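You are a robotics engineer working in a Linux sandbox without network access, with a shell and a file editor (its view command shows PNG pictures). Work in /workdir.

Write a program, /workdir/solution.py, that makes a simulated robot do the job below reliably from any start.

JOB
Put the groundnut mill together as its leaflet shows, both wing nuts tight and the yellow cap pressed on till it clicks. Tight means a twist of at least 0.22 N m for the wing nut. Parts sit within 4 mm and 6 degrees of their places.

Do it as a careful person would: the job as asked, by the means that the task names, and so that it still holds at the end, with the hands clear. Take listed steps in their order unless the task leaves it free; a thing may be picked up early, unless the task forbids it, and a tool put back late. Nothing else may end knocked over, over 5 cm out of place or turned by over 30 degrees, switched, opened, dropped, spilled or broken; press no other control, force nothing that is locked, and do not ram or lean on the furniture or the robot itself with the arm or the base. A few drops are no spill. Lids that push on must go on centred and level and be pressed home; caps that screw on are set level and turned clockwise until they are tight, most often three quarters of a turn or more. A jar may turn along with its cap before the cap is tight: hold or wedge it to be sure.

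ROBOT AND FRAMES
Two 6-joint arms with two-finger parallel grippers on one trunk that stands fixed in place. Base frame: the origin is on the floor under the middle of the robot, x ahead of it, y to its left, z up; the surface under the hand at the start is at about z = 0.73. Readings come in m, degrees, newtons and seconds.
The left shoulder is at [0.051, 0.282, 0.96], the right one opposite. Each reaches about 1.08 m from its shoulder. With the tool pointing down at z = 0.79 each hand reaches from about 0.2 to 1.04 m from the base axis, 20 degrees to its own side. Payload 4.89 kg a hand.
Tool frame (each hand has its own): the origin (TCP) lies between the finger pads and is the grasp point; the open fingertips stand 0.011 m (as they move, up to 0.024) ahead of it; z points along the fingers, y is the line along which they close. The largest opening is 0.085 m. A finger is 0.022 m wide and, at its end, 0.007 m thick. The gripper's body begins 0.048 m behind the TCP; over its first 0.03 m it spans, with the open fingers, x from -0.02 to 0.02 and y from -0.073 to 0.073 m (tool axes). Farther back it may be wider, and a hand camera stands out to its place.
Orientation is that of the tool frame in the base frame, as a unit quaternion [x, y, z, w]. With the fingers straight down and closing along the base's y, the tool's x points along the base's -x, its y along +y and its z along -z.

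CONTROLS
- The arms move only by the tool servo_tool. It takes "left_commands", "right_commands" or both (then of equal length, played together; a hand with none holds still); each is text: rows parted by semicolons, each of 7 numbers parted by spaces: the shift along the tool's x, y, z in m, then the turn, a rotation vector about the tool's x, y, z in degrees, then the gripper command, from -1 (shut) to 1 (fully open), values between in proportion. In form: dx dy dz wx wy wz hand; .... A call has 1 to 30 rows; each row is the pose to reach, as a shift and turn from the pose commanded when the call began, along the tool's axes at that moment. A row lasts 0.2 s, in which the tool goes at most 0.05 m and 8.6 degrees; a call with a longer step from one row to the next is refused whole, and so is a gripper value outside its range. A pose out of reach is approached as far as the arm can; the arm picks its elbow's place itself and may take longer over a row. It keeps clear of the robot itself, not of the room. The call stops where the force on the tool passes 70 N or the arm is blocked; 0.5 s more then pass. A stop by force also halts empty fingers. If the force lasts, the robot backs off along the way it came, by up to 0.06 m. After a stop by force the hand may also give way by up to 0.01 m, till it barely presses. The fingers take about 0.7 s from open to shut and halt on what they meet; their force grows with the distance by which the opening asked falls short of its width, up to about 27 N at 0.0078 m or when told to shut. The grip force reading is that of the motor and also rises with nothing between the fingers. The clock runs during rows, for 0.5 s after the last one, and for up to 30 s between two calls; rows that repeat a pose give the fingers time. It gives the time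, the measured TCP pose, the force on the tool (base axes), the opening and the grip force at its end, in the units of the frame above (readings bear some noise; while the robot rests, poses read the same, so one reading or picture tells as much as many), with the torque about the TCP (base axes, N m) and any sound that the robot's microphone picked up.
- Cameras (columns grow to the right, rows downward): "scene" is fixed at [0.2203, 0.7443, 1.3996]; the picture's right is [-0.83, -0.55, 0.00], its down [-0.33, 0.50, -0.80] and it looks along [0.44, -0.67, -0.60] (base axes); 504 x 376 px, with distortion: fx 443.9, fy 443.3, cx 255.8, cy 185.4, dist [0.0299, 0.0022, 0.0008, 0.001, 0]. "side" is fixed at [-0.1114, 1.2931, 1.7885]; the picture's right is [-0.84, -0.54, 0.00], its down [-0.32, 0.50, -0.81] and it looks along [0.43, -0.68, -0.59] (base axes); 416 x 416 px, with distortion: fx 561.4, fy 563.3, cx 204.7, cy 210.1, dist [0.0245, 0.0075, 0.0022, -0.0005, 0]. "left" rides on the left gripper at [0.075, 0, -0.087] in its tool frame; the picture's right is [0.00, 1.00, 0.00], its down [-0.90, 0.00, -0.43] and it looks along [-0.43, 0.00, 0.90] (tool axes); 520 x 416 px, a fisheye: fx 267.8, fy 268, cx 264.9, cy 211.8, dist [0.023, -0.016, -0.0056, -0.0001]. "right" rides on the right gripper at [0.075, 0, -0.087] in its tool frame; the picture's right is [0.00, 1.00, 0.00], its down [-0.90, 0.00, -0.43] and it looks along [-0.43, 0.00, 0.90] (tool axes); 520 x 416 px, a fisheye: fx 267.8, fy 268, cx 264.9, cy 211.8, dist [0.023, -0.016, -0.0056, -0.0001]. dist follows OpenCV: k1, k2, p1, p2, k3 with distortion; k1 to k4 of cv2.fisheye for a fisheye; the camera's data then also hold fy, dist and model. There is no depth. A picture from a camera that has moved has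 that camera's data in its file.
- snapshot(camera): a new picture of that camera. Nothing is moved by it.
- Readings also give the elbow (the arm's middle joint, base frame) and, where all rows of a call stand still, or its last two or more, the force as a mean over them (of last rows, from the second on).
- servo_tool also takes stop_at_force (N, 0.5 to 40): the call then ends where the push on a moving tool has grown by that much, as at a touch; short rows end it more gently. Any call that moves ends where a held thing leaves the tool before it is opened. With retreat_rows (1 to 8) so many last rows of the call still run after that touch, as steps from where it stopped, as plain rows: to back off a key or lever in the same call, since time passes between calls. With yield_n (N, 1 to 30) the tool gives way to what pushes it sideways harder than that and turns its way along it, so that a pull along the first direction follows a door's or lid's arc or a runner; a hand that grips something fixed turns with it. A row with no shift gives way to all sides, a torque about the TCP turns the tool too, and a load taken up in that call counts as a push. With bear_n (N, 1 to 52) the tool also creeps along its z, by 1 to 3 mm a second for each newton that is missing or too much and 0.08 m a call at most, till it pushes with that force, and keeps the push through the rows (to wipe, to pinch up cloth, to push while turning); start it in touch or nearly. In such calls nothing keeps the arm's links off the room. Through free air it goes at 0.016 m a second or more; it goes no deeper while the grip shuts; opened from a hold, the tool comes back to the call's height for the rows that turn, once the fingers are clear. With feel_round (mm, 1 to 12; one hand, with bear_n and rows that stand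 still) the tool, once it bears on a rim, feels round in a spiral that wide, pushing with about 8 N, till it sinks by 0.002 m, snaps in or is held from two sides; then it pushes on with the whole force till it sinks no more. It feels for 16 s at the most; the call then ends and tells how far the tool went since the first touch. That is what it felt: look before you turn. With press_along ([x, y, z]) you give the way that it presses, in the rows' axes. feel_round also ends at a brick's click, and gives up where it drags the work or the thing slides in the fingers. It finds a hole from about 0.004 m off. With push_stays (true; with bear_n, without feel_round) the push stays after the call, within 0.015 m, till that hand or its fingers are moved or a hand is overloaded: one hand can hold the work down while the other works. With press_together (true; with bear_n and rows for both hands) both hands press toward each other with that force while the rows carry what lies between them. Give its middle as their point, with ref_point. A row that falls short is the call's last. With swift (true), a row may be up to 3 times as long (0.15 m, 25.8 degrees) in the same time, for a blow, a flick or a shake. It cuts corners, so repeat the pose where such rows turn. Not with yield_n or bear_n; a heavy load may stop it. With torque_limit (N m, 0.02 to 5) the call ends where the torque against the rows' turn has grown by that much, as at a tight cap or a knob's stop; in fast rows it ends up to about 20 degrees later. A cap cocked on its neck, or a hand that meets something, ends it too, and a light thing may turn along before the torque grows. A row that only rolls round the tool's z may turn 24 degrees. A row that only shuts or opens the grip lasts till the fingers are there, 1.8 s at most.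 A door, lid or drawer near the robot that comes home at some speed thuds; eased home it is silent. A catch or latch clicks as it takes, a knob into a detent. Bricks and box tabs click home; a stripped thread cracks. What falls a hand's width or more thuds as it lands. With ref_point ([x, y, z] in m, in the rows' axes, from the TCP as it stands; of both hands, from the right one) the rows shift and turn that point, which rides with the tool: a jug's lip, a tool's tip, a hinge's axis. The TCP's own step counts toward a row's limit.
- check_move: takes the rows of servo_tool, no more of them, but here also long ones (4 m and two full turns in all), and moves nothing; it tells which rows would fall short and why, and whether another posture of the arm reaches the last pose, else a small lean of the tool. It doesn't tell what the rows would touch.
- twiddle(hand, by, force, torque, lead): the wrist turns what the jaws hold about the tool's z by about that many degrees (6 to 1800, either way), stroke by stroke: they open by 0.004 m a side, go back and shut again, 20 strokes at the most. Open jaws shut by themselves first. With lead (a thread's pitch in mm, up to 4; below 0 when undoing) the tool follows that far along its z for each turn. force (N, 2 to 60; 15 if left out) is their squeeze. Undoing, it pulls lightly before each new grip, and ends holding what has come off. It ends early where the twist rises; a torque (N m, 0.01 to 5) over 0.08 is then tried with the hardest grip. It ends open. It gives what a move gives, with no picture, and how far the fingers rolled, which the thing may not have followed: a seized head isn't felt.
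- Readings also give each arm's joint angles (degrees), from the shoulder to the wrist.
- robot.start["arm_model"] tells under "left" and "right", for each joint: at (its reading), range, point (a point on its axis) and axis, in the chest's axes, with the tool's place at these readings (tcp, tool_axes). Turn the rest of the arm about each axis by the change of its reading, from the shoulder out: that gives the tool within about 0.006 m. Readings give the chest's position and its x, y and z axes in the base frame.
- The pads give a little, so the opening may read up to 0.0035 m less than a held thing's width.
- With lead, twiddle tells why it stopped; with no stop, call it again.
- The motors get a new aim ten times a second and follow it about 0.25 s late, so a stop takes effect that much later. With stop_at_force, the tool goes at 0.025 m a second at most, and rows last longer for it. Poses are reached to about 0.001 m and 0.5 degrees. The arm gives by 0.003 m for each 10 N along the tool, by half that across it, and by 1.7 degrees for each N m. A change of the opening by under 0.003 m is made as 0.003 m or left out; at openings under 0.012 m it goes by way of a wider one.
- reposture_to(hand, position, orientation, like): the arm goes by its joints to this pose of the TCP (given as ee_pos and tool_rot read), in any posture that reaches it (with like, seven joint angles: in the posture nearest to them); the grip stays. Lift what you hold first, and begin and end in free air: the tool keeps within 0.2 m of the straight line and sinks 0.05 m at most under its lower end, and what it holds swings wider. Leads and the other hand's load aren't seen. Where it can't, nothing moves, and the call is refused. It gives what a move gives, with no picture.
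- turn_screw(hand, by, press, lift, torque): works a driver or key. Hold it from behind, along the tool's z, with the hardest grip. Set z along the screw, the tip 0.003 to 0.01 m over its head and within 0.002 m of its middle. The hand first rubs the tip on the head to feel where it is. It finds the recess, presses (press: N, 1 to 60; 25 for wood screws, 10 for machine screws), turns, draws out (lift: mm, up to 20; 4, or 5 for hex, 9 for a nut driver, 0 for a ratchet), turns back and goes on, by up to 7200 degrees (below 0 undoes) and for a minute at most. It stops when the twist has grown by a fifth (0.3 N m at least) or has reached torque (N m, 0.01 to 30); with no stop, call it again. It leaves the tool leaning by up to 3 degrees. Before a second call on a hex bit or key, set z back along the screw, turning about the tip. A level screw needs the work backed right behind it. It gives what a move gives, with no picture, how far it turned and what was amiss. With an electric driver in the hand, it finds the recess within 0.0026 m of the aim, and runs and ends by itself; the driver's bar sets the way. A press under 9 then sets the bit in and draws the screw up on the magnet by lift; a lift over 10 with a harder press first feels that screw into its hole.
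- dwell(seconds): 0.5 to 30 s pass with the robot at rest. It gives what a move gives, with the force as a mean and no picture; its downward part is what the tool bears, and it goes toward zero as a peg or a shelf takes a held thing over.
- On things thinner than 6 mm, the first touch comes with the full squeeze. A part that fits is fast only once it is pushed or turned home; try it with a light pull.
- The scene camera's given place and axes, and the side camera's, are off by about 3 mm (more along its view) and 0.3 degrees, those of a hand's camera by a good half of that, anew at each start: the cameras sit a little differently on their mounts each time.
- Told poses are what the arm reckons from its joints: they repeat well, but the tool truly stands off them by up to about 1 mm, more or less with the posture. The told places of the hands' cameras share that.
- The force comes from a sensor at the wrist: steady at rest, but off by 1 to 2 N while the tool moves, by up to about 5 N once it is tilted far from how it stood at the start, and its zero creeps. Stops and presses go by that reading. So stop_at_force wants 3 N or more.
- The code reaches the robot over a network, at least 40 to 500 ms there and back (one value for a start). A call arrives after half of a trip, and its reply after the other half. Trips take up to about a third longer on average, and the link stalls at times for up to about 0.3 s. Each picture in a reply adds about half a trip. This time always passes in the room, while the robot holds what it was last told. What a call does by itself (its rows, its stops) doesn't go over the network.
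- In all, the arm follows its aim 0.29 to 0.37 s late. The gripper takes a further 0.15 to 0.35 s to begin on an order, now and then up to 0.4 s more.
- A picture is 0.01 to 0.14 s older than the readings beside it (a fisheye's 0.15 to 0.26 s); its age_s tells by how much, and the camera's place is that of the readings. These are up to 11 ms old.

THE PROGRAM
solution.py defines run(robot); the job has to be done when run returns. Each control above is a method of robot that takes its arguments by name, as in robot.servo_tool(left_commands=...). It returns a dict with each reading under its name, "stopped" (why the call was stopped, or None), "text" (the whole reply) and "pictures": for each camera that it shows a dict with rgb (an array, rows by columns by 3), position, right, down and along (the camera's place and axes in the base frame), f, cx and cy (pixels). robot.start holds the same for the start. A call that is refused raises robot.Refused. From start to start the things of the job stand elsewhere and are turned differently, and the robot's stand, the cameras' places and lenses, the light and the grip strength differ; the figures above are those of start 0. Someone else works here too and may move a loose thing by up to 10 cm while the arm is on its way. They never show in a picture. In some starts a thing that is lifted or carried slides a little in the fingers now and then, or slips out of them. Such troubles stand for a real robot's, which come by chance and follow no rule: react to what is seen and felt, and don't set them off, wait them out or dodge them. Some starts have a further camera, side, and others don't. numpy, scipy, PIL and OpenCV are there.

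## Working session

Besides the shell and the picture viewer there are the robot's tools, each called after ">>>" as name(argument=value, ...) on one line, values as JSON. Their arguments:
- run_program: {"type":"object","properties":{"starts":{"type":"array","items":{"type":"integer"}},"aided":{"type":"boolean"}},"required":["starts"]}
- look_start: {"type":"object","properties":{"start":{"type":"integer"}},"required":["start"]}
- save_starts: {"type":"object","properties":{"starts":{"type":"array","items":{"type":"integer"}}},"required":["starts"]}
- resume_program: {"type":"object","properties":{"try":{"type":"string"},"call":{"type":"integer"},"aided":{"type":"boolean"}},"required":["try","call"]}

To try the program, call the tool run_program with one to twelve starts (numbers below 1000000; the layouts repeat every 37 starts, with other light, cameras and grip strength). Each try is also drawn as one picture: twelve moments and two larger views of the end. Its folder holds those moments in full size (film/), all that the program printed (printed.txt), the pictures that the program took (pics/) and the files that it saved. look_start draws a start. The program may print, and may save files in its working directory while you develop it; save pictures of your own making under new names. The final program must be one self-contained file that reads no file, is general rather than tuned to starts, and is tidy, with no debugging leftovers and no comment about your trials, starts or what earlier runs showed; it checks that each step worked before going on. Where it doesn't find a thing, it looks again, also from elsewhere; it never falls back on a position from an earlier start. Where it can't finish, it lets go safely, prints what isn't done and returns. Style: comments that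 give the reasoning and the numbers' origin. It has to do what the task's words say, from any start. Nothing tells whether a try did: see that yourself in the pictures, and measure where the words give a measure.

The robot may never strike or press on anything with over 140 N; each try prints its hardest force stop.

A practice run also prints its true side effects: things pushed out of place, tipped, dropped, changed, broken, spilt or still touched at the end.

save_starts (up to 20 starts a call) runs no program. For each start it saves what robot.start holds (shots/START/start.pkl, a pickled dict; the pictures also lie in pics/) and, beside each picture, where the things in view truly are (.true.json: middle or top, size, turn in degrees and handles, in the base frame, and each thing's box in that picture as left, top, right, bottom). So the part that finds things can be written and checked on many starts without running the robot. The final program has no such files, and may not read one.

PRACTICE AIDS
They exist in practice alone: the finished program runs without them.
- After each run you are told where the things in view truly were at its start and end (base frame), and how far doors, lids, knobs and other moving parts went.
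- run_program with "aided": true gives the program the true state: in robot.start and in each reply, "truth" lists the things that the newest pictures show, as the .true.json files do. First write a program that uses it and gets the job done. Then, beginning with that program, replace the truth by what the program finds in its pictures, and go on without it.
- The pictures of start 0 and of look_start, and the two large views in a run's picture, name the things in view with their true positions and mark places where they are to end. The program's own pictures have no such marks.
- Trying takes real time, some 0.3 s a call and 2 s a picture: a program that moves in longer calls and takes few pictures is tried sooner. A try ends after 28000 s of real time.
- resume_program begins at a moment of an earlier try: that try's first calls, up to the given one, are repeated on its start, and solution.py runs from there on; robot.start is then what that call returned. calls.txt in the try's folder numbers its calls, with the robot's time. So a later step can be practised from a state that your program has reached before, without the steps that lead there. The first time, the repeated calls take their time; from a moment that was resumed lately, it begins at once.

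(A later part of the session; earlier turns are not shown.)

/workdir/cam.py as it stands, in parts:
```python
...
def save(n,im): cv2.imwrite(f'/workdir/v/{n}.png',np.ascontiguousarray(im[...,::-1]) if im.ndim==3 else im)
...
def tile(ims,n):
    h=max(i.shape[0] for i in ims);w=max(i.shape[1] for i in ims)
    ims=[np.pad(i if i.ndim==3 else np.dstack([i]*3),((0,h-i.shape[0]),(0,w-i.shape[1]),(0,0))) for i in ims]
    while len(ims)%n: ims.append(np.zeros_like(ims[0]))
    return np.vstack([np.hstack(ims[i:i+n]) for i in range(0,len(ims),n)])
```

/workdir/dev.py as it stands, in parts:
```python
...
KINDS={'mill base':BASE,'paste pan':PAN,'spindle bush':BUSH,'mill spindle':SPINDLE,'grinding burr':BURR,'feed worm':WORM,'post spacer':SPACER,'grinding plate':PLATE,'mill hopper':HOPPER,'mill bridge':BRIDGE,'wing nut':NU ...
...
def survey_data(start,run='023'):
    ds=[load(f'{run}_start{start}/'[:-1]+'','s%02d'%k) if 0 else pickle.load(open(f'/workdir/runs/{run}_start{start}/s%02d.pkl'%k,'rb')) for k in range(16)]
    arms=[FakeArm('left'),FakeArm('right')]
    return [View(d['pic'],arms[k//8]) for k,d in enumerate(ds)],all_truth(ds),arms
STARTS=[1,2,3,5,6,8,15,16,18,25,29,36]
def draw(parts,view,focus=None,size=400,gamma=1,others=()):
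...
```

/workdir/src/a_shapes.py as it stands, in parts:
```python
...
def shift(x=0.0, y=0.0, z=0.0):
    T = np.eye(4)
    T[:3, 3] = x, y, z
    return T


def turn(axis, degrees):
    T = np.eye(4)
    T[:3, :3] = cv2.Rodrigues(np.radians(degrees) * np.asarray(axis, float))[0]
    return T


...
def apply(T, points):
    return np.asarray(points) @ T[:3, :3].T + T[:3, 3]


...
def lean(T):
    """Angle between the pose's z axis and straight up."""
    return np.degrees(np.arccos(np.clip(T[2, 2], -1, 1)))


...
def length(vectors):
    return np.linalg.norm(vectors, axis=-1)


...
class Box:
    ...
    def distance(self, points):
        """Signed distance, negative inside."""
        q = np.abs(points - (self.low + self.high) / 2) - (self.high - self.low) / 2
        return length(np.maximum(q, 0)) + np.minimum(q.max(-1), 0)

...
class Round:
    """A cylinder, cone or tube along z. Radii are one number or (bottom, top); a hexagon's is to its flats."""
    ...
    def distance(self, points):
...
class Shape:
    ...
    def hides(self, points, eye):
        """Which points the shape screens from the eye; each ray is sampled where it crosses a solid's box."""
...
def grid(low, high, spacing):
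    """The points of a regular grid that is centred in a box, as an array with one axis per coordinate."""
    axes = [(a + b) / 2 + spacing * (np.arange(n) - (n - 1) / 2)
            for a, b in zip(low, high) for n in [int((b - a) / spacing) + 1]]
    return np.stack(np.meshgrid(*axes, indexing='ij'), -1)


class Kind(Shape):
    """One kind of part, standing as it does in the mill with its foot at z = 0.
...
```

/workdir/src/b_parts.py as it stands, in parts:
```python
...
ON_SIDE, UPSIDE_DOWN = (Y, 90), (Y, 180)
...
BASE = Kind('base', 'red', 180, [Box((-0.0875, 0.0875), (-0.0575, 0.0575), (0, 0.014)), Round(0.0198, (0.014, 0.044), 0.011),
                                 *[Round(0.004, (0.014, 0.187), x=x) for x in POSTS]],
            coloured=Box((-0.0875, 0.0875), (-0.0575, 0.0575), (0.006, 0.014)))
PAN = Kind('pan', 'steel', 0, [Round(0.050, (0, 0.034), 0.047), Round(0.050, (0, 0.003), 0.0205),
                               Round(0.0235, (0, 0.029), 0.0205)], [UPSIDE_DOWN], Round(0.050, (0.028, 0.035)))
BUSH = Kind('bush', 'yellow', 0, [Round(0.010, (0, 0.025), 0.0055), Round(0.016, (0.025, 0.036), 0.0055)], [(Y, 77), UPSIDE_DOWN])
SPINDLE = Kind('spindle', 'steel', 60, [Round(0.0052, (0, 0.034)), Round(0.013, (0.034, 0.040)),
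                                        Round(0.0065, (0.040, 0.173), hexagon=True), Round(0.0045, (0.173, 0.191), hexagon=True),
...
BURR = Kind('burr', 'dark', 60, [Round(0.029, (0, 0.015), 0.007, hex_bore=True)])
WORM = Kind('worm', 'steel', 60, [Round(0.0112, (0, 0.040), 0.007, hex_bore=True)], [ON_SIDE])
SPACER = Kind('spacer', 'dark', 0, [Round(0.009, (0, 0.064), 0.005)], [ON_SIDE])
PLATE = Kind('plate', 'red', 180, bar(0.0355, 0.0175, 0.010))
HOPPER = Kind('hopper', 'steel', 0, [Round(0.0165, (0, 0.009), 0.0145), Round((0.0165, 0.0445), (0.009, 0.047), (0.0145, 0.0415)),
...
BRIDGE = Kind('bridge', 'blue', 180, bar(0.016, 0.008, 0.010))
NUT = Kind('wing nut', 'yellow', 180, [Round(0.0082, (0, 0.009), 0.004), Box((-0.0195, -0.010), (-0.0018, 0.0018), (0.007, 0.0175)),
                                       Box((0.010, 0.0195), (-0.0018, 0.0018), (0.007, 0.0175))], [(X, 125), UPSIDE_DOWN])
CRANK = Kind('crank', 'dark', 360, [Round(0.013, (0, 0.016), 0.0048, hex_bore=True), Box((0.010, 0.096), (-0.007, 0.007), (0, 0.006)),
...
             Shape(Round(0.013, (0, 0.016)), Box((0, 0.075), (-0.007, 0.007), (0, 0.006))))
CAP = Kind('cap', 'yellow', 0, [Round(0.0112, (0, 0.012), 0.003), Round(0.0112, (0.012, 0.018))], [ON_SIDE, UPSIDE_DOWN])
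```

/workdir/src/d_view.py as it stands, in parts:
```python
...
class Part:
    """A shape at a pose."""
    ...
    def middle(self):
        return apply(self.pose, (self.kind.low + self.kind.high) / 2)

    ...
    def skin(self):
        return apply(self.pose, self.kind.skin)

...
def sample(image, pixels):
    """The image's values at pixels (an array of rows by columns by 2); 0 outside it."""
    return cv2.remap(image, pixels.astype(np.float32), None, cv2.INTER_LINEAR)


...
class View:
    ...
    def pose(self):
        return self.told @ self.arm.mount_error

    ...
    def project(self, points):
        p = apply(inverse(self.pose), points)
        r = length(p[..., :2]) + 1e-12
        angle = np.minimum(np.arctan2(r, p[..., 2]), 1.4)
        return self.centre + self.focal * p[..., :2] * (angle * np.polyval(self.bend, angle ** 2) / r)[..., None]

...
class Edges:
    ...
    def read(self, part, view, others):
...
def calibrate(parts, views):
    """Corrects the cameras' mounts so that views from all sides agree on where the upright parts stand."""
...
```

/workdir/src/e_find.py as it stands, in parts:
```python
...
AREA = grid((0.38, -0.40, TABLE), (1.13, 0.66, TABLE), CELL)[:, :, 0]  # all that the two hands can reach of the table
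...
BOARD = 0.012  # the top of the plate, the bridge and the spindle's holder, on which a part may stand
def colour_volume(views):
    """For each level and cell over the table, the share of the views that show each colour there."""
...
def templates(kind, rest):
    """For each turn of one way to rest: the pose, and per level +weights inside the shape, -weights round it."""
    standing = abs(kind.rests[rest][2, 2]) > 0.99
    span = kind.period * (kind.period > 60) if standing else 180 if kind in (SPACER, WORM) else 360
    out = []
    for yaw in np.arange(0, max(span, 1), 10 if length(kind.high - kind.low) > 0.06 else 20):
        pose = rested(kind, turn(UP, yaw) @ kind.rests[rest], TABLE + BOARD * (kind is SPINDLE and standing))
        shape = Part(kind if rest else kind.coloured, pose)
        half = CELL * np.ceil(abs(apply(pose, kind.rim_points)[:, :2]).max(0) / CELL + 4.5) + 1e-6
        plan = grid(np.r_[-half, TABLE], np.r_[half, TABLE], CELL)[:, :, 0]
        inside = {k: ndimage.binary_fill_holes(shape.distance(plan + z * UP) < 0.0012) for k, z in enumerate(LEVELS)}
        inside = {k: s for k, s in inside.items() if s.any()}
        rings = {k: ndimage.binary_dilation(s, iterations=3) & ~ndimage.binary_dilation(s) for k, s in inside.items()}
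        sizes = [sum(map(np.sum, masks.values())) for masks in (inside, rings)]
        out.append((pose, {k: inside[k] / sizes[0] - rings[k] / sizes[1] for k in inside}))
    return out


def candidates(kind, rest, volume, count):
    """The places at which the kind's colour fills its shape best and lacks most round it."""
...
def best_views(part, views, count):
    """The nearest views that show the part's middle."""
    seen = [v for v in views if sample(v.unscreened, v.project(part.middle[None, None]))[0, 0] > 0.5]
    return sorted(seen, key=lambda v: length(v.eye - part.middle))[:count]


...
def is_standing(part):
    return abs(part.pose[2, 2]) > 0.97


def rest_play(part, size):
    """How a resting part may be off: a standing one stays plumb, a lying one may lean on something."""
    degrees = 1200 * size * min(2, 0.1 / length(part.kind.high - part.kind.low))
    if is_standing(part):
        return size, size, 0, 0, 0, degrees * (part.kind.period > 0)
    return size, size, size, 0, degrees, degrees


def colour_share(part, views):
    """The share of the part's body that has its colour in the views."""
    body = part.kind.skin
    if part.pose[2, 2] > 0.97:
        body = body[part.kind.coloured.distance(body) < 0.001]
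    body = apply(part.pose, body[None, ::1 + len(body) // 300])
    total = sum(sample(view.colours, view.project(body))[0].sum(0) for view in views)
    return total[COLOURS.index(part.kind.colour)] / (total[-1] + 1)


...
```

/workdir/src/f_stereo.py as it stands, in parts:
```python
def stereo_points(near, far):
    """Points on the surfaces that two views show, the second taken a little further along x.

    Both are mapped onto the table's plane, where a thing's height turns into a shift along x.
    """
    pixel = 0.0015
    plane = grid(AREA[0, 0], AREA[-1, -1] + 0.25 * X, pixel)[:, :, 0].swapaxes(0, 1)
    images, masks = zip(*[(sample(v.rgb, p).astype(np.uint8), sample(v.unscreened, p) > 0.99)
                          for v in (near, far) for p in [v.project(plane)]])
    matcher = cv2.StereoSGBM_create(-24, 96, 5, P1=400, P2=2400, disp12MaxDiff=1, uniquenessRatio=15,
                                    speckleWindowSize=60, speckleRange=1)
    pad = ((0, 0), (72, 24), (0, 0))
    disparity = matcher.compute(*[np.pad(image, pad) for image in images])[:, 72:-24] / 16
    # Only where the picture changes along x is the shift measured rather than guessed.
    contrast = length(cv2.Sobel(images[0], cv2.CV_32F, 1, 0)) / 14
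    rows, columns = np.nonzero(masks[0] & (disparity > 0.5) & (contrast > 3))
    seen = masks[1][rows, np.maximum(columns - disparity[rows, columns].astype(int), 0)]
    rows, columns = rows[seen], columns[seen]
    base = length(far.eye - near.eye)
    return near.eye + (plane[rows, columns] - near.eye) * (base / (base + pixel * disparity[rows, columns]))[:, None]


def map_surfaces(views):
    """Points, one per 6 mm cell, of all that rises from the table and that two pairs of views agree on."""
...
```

View /workdir/v/a.png

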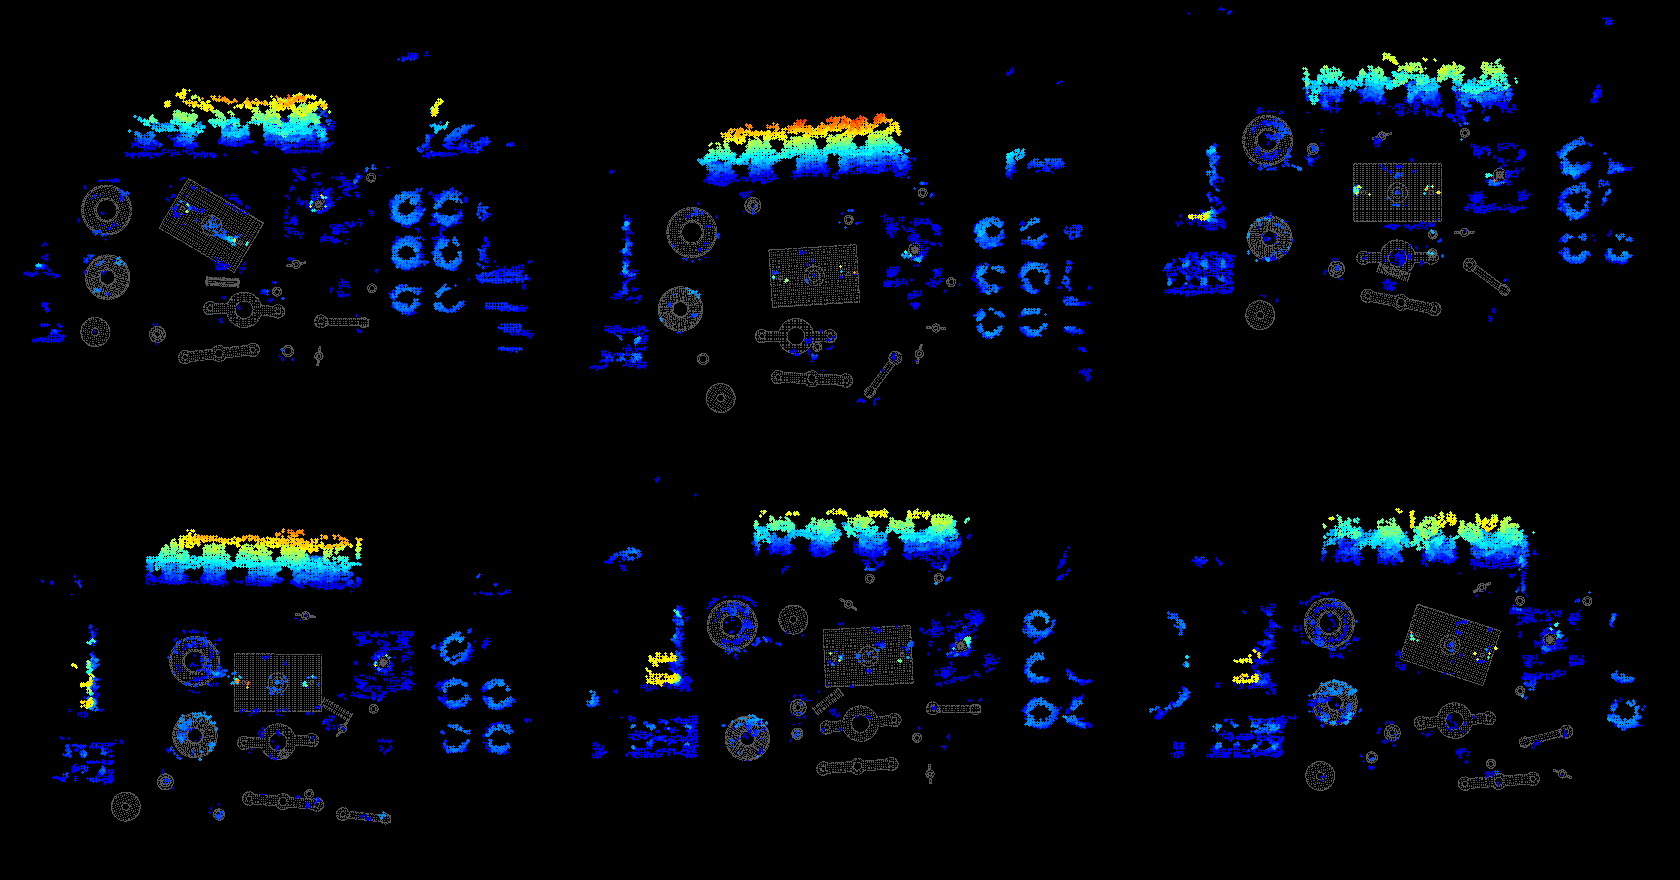

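```bash
cd /workdir/src && python3 - <<'E'
s=open('e_find.py').read()
a=s.index("def colour_share(")
s=s[:a]+'''def colour_share(part, views, others=()):
    """The share of the part's body that has its colour in the views, where no other part explains that colour."""
    body = part.kind.skin
    if part.pose[2, 2] > 0.97:
        body = body[part.kind.coloured.distance(body) < 0.001]
    body = apply(part.pose, body[::1 + len(body) // 200])
    match = seen = 0
    for view in views:
        colours = sample(view.colours, view.project(body[None]))[0]
        behind = view.eye + (body - view.eye) * ((view.eye[2] - TABLE) / (view.eye[2] - body[:, 2]))[:, None]
        own = np.ones(len(body), bool)
        for other in others:
            if other.kind.colour == part.kind.colour:
                own &= ~other.hides(behind, view.eye)
        match, seen = match + colours[own, COLOURS.index(part.kind.colour)].sum(), seen + colours[:, -1].sum()
    return match / (seen + 1)


def neighbours(part, others, within=0.25):
    return [p for p in others if p is not part and length((p.middle - part.middle)[:2]) < within]


def fit_resting(part, views, others):
    """Fits a part to far views; a standing spacer may stand on the table or on a board."""
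    floors = (0, BOARD) if part.kind is SPACER and is_standing(part) else (0,)
    tries = [Part(part.kind, shift(z=z) @ part.pose) for z in floors]
    support, part.pose = max(((fit(p, views, rest_play(p, 0.003), others), p.pose) for p in tries), key=lambda f: f[0])
    return support


def find_parts(kinds, views, known, surfaces, fallen):
    """The best match in the views for each of the kinds; those that nothing matches are left out.

    Only spacers, and kinds that are known to have fallen, are also sought lying. A match with some
    surface above it is a piece of something taller (the leaflet's pictures, the neighbours' rods).
    """
    volume, found = colour_volume(views), []
    plan = cKDTree(surfaces[:, :2])
    for kind in dict.fromkeys(kinds):
        matches, wanted = [], kinds.count(kind)
        for rest in range(len(kind.rests) if kind is SPACER or kind in fallen else 1):
            for merit, part in candidates(kind, rest, volume, 6 + 2 * wanted):
                above = surfaces[plan.query_ball_point(part.middle[:2], 0.02), 2] > part.skin[:, 2].max() + 0.025
                near, others = best_views(part, views, 4), neighbours(part, known + found, 0.15)
                if above.sum() < 6 and len(near) >= 2 and colour_share(part, near, others) > 0.1:
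                    support = fit_resting(part, near, others)
                    matches.append((support + 0.4 * merit - 0.1 * (rest > 0), part, near))
        for _ in range(wanted):
            scores = [score * min(1, 0.1 + 1.5 * colour_share(part, near, known + found)) for score, part, near in matches]
            if scores and max(scores) > 0.25:
                found.append(matches.pop(np.argmax(scores))[1])
                found[-1].score = max(scores), sorted(scores)[-2] if len(scores) > 1 else 0
    return found
'''
s=s.replace("span = kind.period * (kind.period > 60) if standing else 180 if kind in (SPACER, WORM) else 360","span = kind.period * (kind.period > 60) if standing else 360")
s=s.replace("10 if length(kind.high - kind.low) > 0.06 else 20","10 if length(kind.high - kind.low) > 0.1 else 20")
open('e_find.py','w').write(s)
s=open('b_parts.py').read()
s=s.replace("[Round(0.009, (0, 0.064), 0.005)], [ON_SIDE])","[Round(0.009, (0, 0.064), 0.005)], [ON_SIDE, (Y, 70)])")
s+='''HOLDER = Kind('holder', None, 90, [Box((-0.055, 0.055), (-0.055, 0.055), (0, 0.012)), Round(0.012, (0.012, 0.045), 0.008)])
'''
open('b_parts.py','w').write(s)
s=open('f_stereo.py').read()
s=s.replace("plane = grid(AREA[0, 0], AREA[-1, -1] + 0.25 * X, pixel)","plane = grid(near.eye * (1, 1, 0) + (-0.3, -0.5, TABLE), near.eye * (1, 1, 0) + (0.65, 0.5, TABLE), pixel)")
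open('f_stereo.py','w').write(s)
E
cd /workdir; cat > t_det.py <<'E'
exec(open('/workdir/dev.py').read())
import collections
R=collections.defaultdict(list); ims=[]
ORDER=[BASE,PLATE,BRIDGE,PAN,HOPPER,BURR,CRANK,WORM,SPINDLE,BUSH,CAP,NUT,NUT]+[SPACER]*4
for s in STARTS:
    views,TR,arms=survey_data(s); t0=time.time()
    S=map_surfaces(views); views=views[::2]
    first=find_parts([BASE,PLATE,BRIDGE,HOPPER,BURR],views,[],S,())
    for _ in range(2): calibrate(first,views)
    parts=first+find_parts([k for k in ORDER if k not in [p.kind for p in first]],views,first,S,())
    msg=''
    for t in TR:
        c=[p for p in parts if p.kind is KINDS[t['name']]]
        p=min(c,key=lambda p:length(p.middle-t['centre'])) if c else None
        if p is None or length(p.middle-t['centre'])>0.003 or t['tilt']>5: msg+=' | %s %s tilt %s: %s'%(t['name'],t['centre'],t['tilt'],p and (p.middle.round(3),round(lean(p.pose))))
    for p in parts: R[p.kind.name].append(p.score)
    print(s,'%.1f'%(time.time()-t0),len(parts),msg)
    sp=[p for p in parts if p.kind is SPINDLE][0]
    hs=[Part(HOLDER,shift(*sp.pose[:2,3],TABLE)@turn(UP,y)) for y in range(0,90,10)]
    near=best_views(hs[0],views,4)
    sup,h=max(((fit(h,near,(0,0,0,0,0,4),parts),h) for h in hs),key=lambda x:x[0])
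    ims.append(draw([h,sp],near[0],size=300))
for k,v in R.items(): v=np.array(v); print(k,'min %.2f'%v[:,0].min(),'runner-up max %.2f'%(v[3::4] if k=='spacer' else v[1::2] if k=='wing nut' else v)[:,1].max(),end='; ')
save('a',tile(ims,6))
E
python3 t_det.py
```

```text
1 9.8 17  | post spacer [0.686, 0.235, 0.746] tilt 77: (array([0.686, 0.235, 0.747]), 79)
2 9.2 17 
3 9.5 16  | grinding plate [0.62, 0.245, 0.736] tilt 0: None
5 9.8 17  | post spacer [0.639, 0.109, 0.739] tilt 90: (array([0.639, 0.108, 0.739]), 89)
6 9.1 17  | mill spindle [0.85, -0.18, 0.843] tilt 0: (array([ 0.853, -0.182,  0.843]), 0)
8 9.1 17  | post spacer [0.705, 0.133, 0.751] tilt 90: (array([0.705, 0.134, 0.753]), 85)
15 9.1 17  | post spacer [0.711, 0.007, 0.739] tilt 90: (array([ 0.712, -0.067,  0.762]), 0)
16 8.7 16  | mill spindle [0.843, -0.146, 0.843] tilt 0: (array([ 1.008, -0.176,  0.843]), 0) | post spacer [0.819, -0.248, 0.739] tilt 90: (array([0.719, 0.067, 0.774]), 0) | grinding plate [0.699, 0.076, 0.736] tilt 0: None | mill crank [0.599, -0.16, 0.759] tilt 0: (array([ 0.597, -0.162,  0.759]), 0)
18 9.1 17  | post spacer [0.475, 0.008, 0.739] tilt 90: (array([0.475, 0.008, 0.739]), 90)
25 9.1 17  | post spacer [0.727, 0.144, 0.739] tilt 90: (array([0.728, 0.143, 0.739]), 91)
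29 8.8 17 
36 9.5 17  | post spacer [0.694, 0.074, 0.748] tilt 73: (array([0.694, 0.074, 0.749]), 74) | post spacer [0.588, -0.031, 0.739] tilt 90: (array([ 0.589, -0.031,  0.74 ]), 85)
base min 0.63 runner-up max 0.26; plate min 0.58 runner-up max 0.18; bridge min 0.71 runner-up max 0.00; hopper min 0.81 runner-up max 0.54; burr min 0.68 runner-up max 0.44; pan min 0.73 runner-up max 0.34; crank min 0.62 runner-up max 0.55; worm min 0.72 runner-up max 0.66; spindle min 0.46 runner-up max 0.45; bush min 0.74 runner-up max 0.48; cap min 0.84 runner-up max 0.53; wing nut min 0.53 runner-up max 0.32; spacer min 0.41 runner-up max 0.77; 
```

```bash
cd /workdir && ls && wc -l src/*.py && cat src/a_shapes.py src/b_parts.py src/c_gripper.py
```

```text
cam.py
col.pkl
dev.py
exp1.py
exp2.py
exp3.py
exp4.py
exp5.py
exp6.py
lib0.py
lib1.py
pics
runs
shots
show.py
solution.py
src
start0
t_cal.py
t_col.py
t_det.py
t_mask.py
t_st.py
tools_truth.py
v
  221 src/a_shapes.py
   39 src/b_parts.py
   47 src/c_gripper.py
  229 src/d_view.py
  131 src/e_find.py
   33 src/f_stereo.py
  700 total
"""Assembles the groundnut mill in the order of its leaflet.

The hand cameras find every part by fitting a solid model of it to the pictures. A planner chooses
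arm, grip and path against those models and a stereo map of everything else on the table. Each part
is lowered by touch and checked in its seat before the next one is fetched; a part that was moved,
dropped or cannot be reached is found again, stood upright or brought nearer.

Lengths are in metres, angles in degrees, poses are 4 x 4 matrices in the base frame.
"""
import functools
import itertools

import cv2
import numpy as np
from scipy import ndimage
from scipy.spatial import Delaunay, cKDTree
from scipy.spatial.transform import Rotation

TABLE = 0.730
X, Y, UP = np.eye(3)


class Retry(Exception):
    """A step did not work, but can be tried again after a new look."""


class GiveUp(Exception):
    """The job cannot be finished."""


# ------------------------------------------------------------------------------------------ poses

def shift(x=0.0, y=0.0, z=0.0):
    T = np.eye(4)
    T[:3, 3] = x, y, z
    return T


def turn(axis, degrees):
    T = np.eye(4)
    T[:3, :3] = cv2.Rodrigues(np.radians(degrees) * np.asarray(axis, float))[0]
    return T


def inverse(T):
    out = np.eye(4)
    out[:3, :3] = T[:3, :3].T
    out[:3, 3] = -T[:3, 3] @ T[:3, :3]
    return out


def apply(T, points):
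    return np.asarray(points) @ T[:3, :3].T + T[:3, 3]


def nudge(T, step):
    """T shifted by step[:3] and turned about its own origin by step[3:] (radians), in its own axes."""
    return T @ shift(*step[:3]) @ turn(np.degrees(step[3:]), 1)


def heading(vector):
    return np.degrees(np.arctan2(vector[1], vector[0]))


def lean(T):
    """Angle between the pose's z axis and straight up."""
    return np.degrees(np.arccos(np.clip(T[2, 2], -1, 1)))


def wrap(angle, period=360):
    return (angle + period / 2) % period - period / 2


def length(vectors):
    return np.linalg.norm(vectors, axis=-1)


def unit(vectors):
    return vectors / (length(vectors)[..., None] + 1e-12)


# ----------------------------------------------------------------------------------------- solids

def outline(corners, z, spacing):
    """Points along a closed level polygon, with the unit direction of its sides there."""
    points, directions = [], []
    for a, b in zip(corners, np.roll(corners, -1, axis=0)):
        n = max(1, round(length(b - a) / spacing))
        points.append(a + np.outer((np.arange(n) + 0.5) / n, b - a))
        directions.append(np.tile(unit(b - a), (n, 1)))
    points, directions = np.vstack(points), np.vstack(directions)
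    return np.c_[points, np.full(len(points), z)], np.c_[directions, np.zeros(len(points))]


class Box:
    def __init__(self, x, y, z):
        self.low, self.high = np.transpose([x, y, z])

    def distance(self, points):
        """Signed distance, negative inside."""
        q = np.abs(points - (self.low + self.high) / 2) - (self.high - self.low) / 2
        return length(np.maximum(q, 0)) + np.minimum(q.max(-1), 0)

    def rims(self, spacing):
        (x0, y0, z0), (x1, y1, z1) = self.low, self.high
        corners = np.array([[x0, y0], [x1, y0], [x1, y1], [x0, y1]])
        return [outline(corners, z, spacing) for z in (z0, z1)]

    def flanks(self, eye, spacing):
        return []


class Round:
    """A cylinder, cone or tube along z. Radii are one number or (bottom, top); a hexagon's is to its flats."""

    def __init__(self, radius, z, bore=0.0, x=0.0, hexagon=False, hex_bore=False):
        self.radius, self.bore = np.resize(radius, 2), np.resize(bore, 2)
        self.z, self.centre, self.hexagon, self.hex_bore = z, np.array([x, 0.0]), hexagon, hex_bore
        r = self.radius.max() / (np.cos(np.pi / 6) if hexagon else 1)
        self.low, self.high = np.array([x - r, -r, z[0]]), np.array([x + r, r, z[1]])

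    def distance(self, points):
        x, y, z = points[..., 0] - self.centre[0], points[..., 1], points[..., 2]
        round_r = np.hypot(x, y)
        hex_r = np.maximum(abs(x), abs(x) / 2 + abs(y) * np.cos(np.pi / 6)) if self.hexagon or self.hex_bore else 0
        side = (hex_r if self.hexagon else round_r) - np.interp(z, self.z, self.radius)
        if self.bore[0] or self.bore[1]:
            side = np.maximum(side, np.interp(z, self.z, self.bore) - (hex_r if self.hex_bore else round_r))
        end = np.maximum(self.z[0] - z, z - self.z[1])
        return np.hypot(np.maximum(side, 0), np.maximum(end, 0)) + np.minimum(np.maximum(side, end), 0)

    def corners(self, r, hexagon, spacing):
        n = 6 if hexagon else max(12, round(2 * np.pi * r / spacing))
        a = (np.arange(n) + 0.5) * 2 * np.pi / n
        return self.centre + r / np.cos(np.pi / n) * np.c_[np.cos(a), np.sin(a)]

    def rims(self, spacing):
        return [outline(self.corners(r, hexagon, spacing), z, spacing)
                for radii, hexagon in ((self.radius, self.hexagon), (self.bore, self.hex_bore))
                for r, z in zip(radii, self.z) if r]

    def flanks(self, eye, spacing):
        """The straight lines at which the side turns away from the eye; of a hexagon, its six corners."""
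        (r0, r1), (z0, z1) = self.radius, self.z
        if self.hexagon:
            ends = [(c, c) for c in self.corners(r0, True, spacing)]
        else:
            away = eye[:2] - self.centre
            cosine = (r0 + (r1 - r0) * (eye[2] - z0) / (z1 - z0)) / (length(away) + 1e-9)
            angles = np.radians(heading(away)) + np.arccos(cosine) * np.array([-1, 1]) if abs(cosine) < 1 else []
            ends = [self.centre + np.outer((r0, r1), (np.cos(a), np.sin(a))) for a in angles]
        n = max(1, round((z1 - z0) / spacing))
        t = (np.arange(n)[:, None] + 0.5) / n
        lines = [(np.append(a, z0), np.append(b, z1)) for a, b in ends]
        return [(a + t * (b - a), np.tile(unit(b - a), (n, 1))) for a, b in lines]


class Shape:
    """A union of solids."""

    def __init__(self, *solids):
        self.solids = solids
        self.low = np.min([s.low for s in solids], axis=0)
        self.high = np.max([s.high for s in solids], axis=0)

    def distance(self, points):
        return np.min([s.distance(points) for s in self.solids], axis=0)

    def hides(self, points, eye):
        """Which points the shape screens from the eye; each ray is sampled where it crosses a solid's box."""
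        ray = eye - points + 1e-12
        start = 0.0012 / length(ray)
        hidden = np.zeros(len(points), bool)
        for s in self.solids:
            a, b = (s.low - points) / ray, (s.high - points) / ray
            enter, leave = np.maximum(np.minimum(a, b).max(1), start), np.minimum(np.maximum(a, b).min(1), 1)
            k = np.flatnonzero((leave > enter) & ~hidden)
            if len(k):
                t = np.linspace(enter[k], leave[k], 12, axis=1)
                hidden[k] = (s.distance(points[k, None] + t[..., None] * ray[k, None]) < -0.0002).any(1)
        return hidden


def grid(low, high, spacing):
    """The points of a regular grid that is centred in a box, as an array with one axis per coordinate."""
    axes = [(a + b) / 2 + spacing * (np.arange(n) - (n - 1) / 2)
            for a, b in zip(low, high) for n in [int((b - a) / spacing) + 1]]
    return np.stack(np.meshgrid(*axes, indexing='ij'), -1)


class Kind(Shape):
    """One kind of part, standing as it does in the mill with its foot at z = 0.

    period is the turn about z after which it looks the same (0 if it is round); rests are the ways in
    which it can lie on a table, as an axis and the angle by which it is tipped about it. coloured is
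    the piece of it that shows its colour while it stands, where that is not the whole.
    """

    def __init__(self, name, colour, period, solids, rests=(), coloured=None):
        super().__init__(*solids)
        self.name, self.colour, self.period, self.coloured = name, colour, period, coloured or self
        self.rests = [np.eye(4)] + [turn(*rest) for rest in rests]
        self.height = self.high[2]
        self.spacing = np.clip(length(self.high - self.low) / 40, 0.0012, 0.0025)

        # A rim is an edge of the union where just one of four probes round it lies inside.
        points, directions = map(np.vstack, zip(*[rim for s in solids for rim in s.rims(self.spacing)]))
        out = np.cross(directions, UP)
        inside = sum(self.distance(points + 0.0004 * (a * out + b * UP / 2)) < 0 for a in (-1, 1) for b in (-1, 1))
        self.rim_points, self.rim_directions = points[inside == 1], directions[inside == 1]

        # The skin stands for the part among obstacles: its rims, and a point per 4 mm cell of its faces.
        points = grid(self.low, self.high, 0.0015).reshape(-1, 3)
        points = points[abs(self.distance(points) + 0.0007) < 0.0008]
        self.skin = np.vstack([self.rim_points, points[np.unique(points // 0.004, axis=0, return_index=True)[1]]])

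    def edges(self, eye):
        """Points and directions of the edges that an eye (in the part's frame) may see."""
        flanks = [f for s in self.solids for f in s.flanks(eye, self.spacing)]
        points, directions = map(np.vstack, zip((self.rim_points, self.rim_directions), *flanks))
        return points, directions


# ------------------------------------------------------------------------------------------ parts
# Sizes were measured on the parts, with the hand cameras and the fingers' opening.

POSTS = (-0.068, 0.068)
ON_SIDE, UPSIDE_DOWN = (Y, 90), (Y, 180)


def bar(hub, bore, arm):
    """The plate and the bridge: a ring with two arms that end in eyes for the posts."""
    z = (0, 0.012)
    return [Round(hub, z, bore), Box((bore + 0.002, 0.060), (-arm, arm), z), Box((-0.060, -bore - 0.002), (-arm, arm), z),
            *[Round(0.0135, z, 0.005, x) for x in POSTS]]


BASE = Kind('base', 'red', 180, [Box((-0.0875, 0.0875), (-0.0575, 0.0575), (0, 0.014)), Round(0.0198, (0.014, 0.044), 0.011),
                                 *[Round(0.004, (0.014, 0.187), x=x) for x in POSTS]],
            coloured=Box((-0.0875, 0.0875), (-0.0575, 0.0575), (0.006, 0.014)))
PAN = Kind('pan', 'steel', 0, [Round(0.050, (0, 0.034), 0.047), Round(0.050, (0, 0.003), 0.0205),
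                               Round(0.0235, (0, 0.029), 0.0205)], [UPSIDE_DOWN], Round(0.050, (0.028, 0.035)))
BUSH = Kind('bush', 'yellow', 0, [Round(0.010, (0, 0.025), 0.0055), Round(0.016, (0.025, 0.036), 0.0055)], [(Y, 77), UPSIDE_DOWN])
SPINDLE = Kind('spindle', 'steel', 60, [Round(0.0052, (0, 0.034)), Round(0.013, (0.034, 0.040)),
                                        Round(0.0065, (0.040, 0.173), hexagon=True), Round(0.0045, (0.173, 0.191), hexagon=True),
                                        Round(0.0025, (0.191, 0.2015))], [(Y, 93)], Round(0.013, (0.038, 0.043)))
BURR = Kind('burr', 'dark', 60, [Round(0.029, (0, 0.015), 0.007, hex_bore=True)])
WORM = Kind('worm', 'steel', 60, [Round(0.0112, (0, 0.040), 0.007, hex_bore=True)], [ON_SIDE])
SPACER = Kind('spacer', 'dark', 0, [Round(0.009, (0, 0.064), 0.005)], [ON_SIDE, (Y, 70)])
PLATE = Kind('plate', 'red', 180, bar(0.0355, 0.0175, 0.010))
HOPPER = Kind('hopper', 'steel', 0, [Round(0.0165, (0, 0.009), 0.0145), Round((0.0165, 0.0445), (0.009, 0.047), (0.0145, 0.0415)),
                                     Round(0.0445, (0.047, 0.060), 0.0415)], [(Y, 59), UPSIDE_DOWN], Round(0.0445, (0.050, 0.061)))
BRIDGE = Kind('bridge', 'blue', 180, bar(0.016, 0.008, 0.010))
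NUT = Kind('wing nut', 'yellow', 180, [Round(0.0082, (0, 0.009), 0.004), Box((-0.0195, -0.010), (-0.0018, 0.0018), (0.007, 0.0175)),
                                       Box((0.010, 0.0195), (-0.0018, 0.0018), (0.007, 0.0175))], [(X, 125), UPSIDE_DOWN])
CRANK = Kind('crank', 'dark', 360, [Round(0.013, (0, 0.016), 0.0048, hex_bore=True), Box((0.010, 0.096), (-0.007, 0.007), (0, 0.006)),
                                    Round(0.0105, (0.006, 0.058), x=0.0855)], [(X, 92), (X, -92)],
             Shape(Round(0.013, (0, 0.016)), Box((0, 0.075), (-0.007, 0.007), (0, 0.006))))
CAP = Kind('cap', 'yellow', 0, [Round(0.0112, (0, 0.012), 0.003), Round(0.0112, (0.012, 0.018))], [ON_SIDE, UPSIDE_DOWN])
HOLDER = Kind('holder', None, 90, [Box((-0.055, 0.055), (-0.055, 0.055), (0, 0.012)), Round(0.012, (0.012, 0.045), 0.008)])


# ---------------------------------------------------------------------------------------- gripper

OPEN = 0.085
PALM = 0.048  # from the TCP back to the gripper's body
CAMERA = np.array([0.075, 0.0, -0.087])
GAZE = np.array([-0.43, 0.0, 0.903])


def fingertip(opening):
    """How far the tips stand ahead of the TCP: they swing on 57.5 mm links, from 11 mm open to 24 mm shut."""
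    return np.sqrt(0.0575 ** 2 - (opening / 2 - 0.0057) ** 2) - 0.0333


class Link:
    """A finger link: a flat bar with round ends between two (y, z) points."""

    def __init__(self, a, b, radius, half_width):
        self.a, self.b, self.radius, self.half_width = np.array(a), np.array(b), radius, half_width
        self.low = np.r_[-half_width, np.minimum(a, b) - radius]
        self.high = np.r_[half_width, np.maximum(a, b) + radius]

    def distance(self, points):
        p, along = points[..., 1:] - self.a, self.b - self.a
        side = length(p - np.clip(p @ along / (along @ along), 0, 1)[..., None] * along) - self.radius
        end = abs(points[..., 0]) - self.half_width
        return np.hypot(np.maximum(side, 0), np.maximum(end, 0)) + np.minimum(np.maximum(side, end), 0)


def gripper(opening):
    """The hand in the tool frame, without its camera; sizes from the task's text and the hand's own pictures."""
    tip, face = fingertip(opening), opening / 2
    swing = np.arcsin(0.0368 / 0.0575) - np.arcsin((face - 0.0057) / 0.0575)
    knuckle = np.array([face + 0.0078, tip - 0.048])
    back = knuckle + (0.018, -0.0035)
    elbow = np.array([0.0306, -0.0837]) + 0.0318 * np.array([np.cos(swing - 0.13), np.sin(swing - 0.13)])
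    solids = [Box((-0.02, 0.02), (-0.03, 0.03), (-0.1, -PALM)), Round(0.038, (-0.15, -0.078))]
    for side in (-1, 1):
        m = np.array([side, 1])
        solids += [Box((-0.011, 0.011), sorted(side * np.array([face, face + 0.007])), (tip - 0.0375, tip)),
                   Link(m * (face + 0.007, tip - 0.012), m * knuckle, 0.005, 0.007),
                   Link(m * knuckle, m * back, 0.006, 0.008),
                   Link(m * (0.0135, -0.0772), m * knuckle, 0.006, 0.02),
                   Link(m * elbow, m * back, 0.006, 0.014),
                   Link(m * (0.0306, -0.0837), m * elbow, 0.007, 0.014)]
    return Shape(*solids)
```

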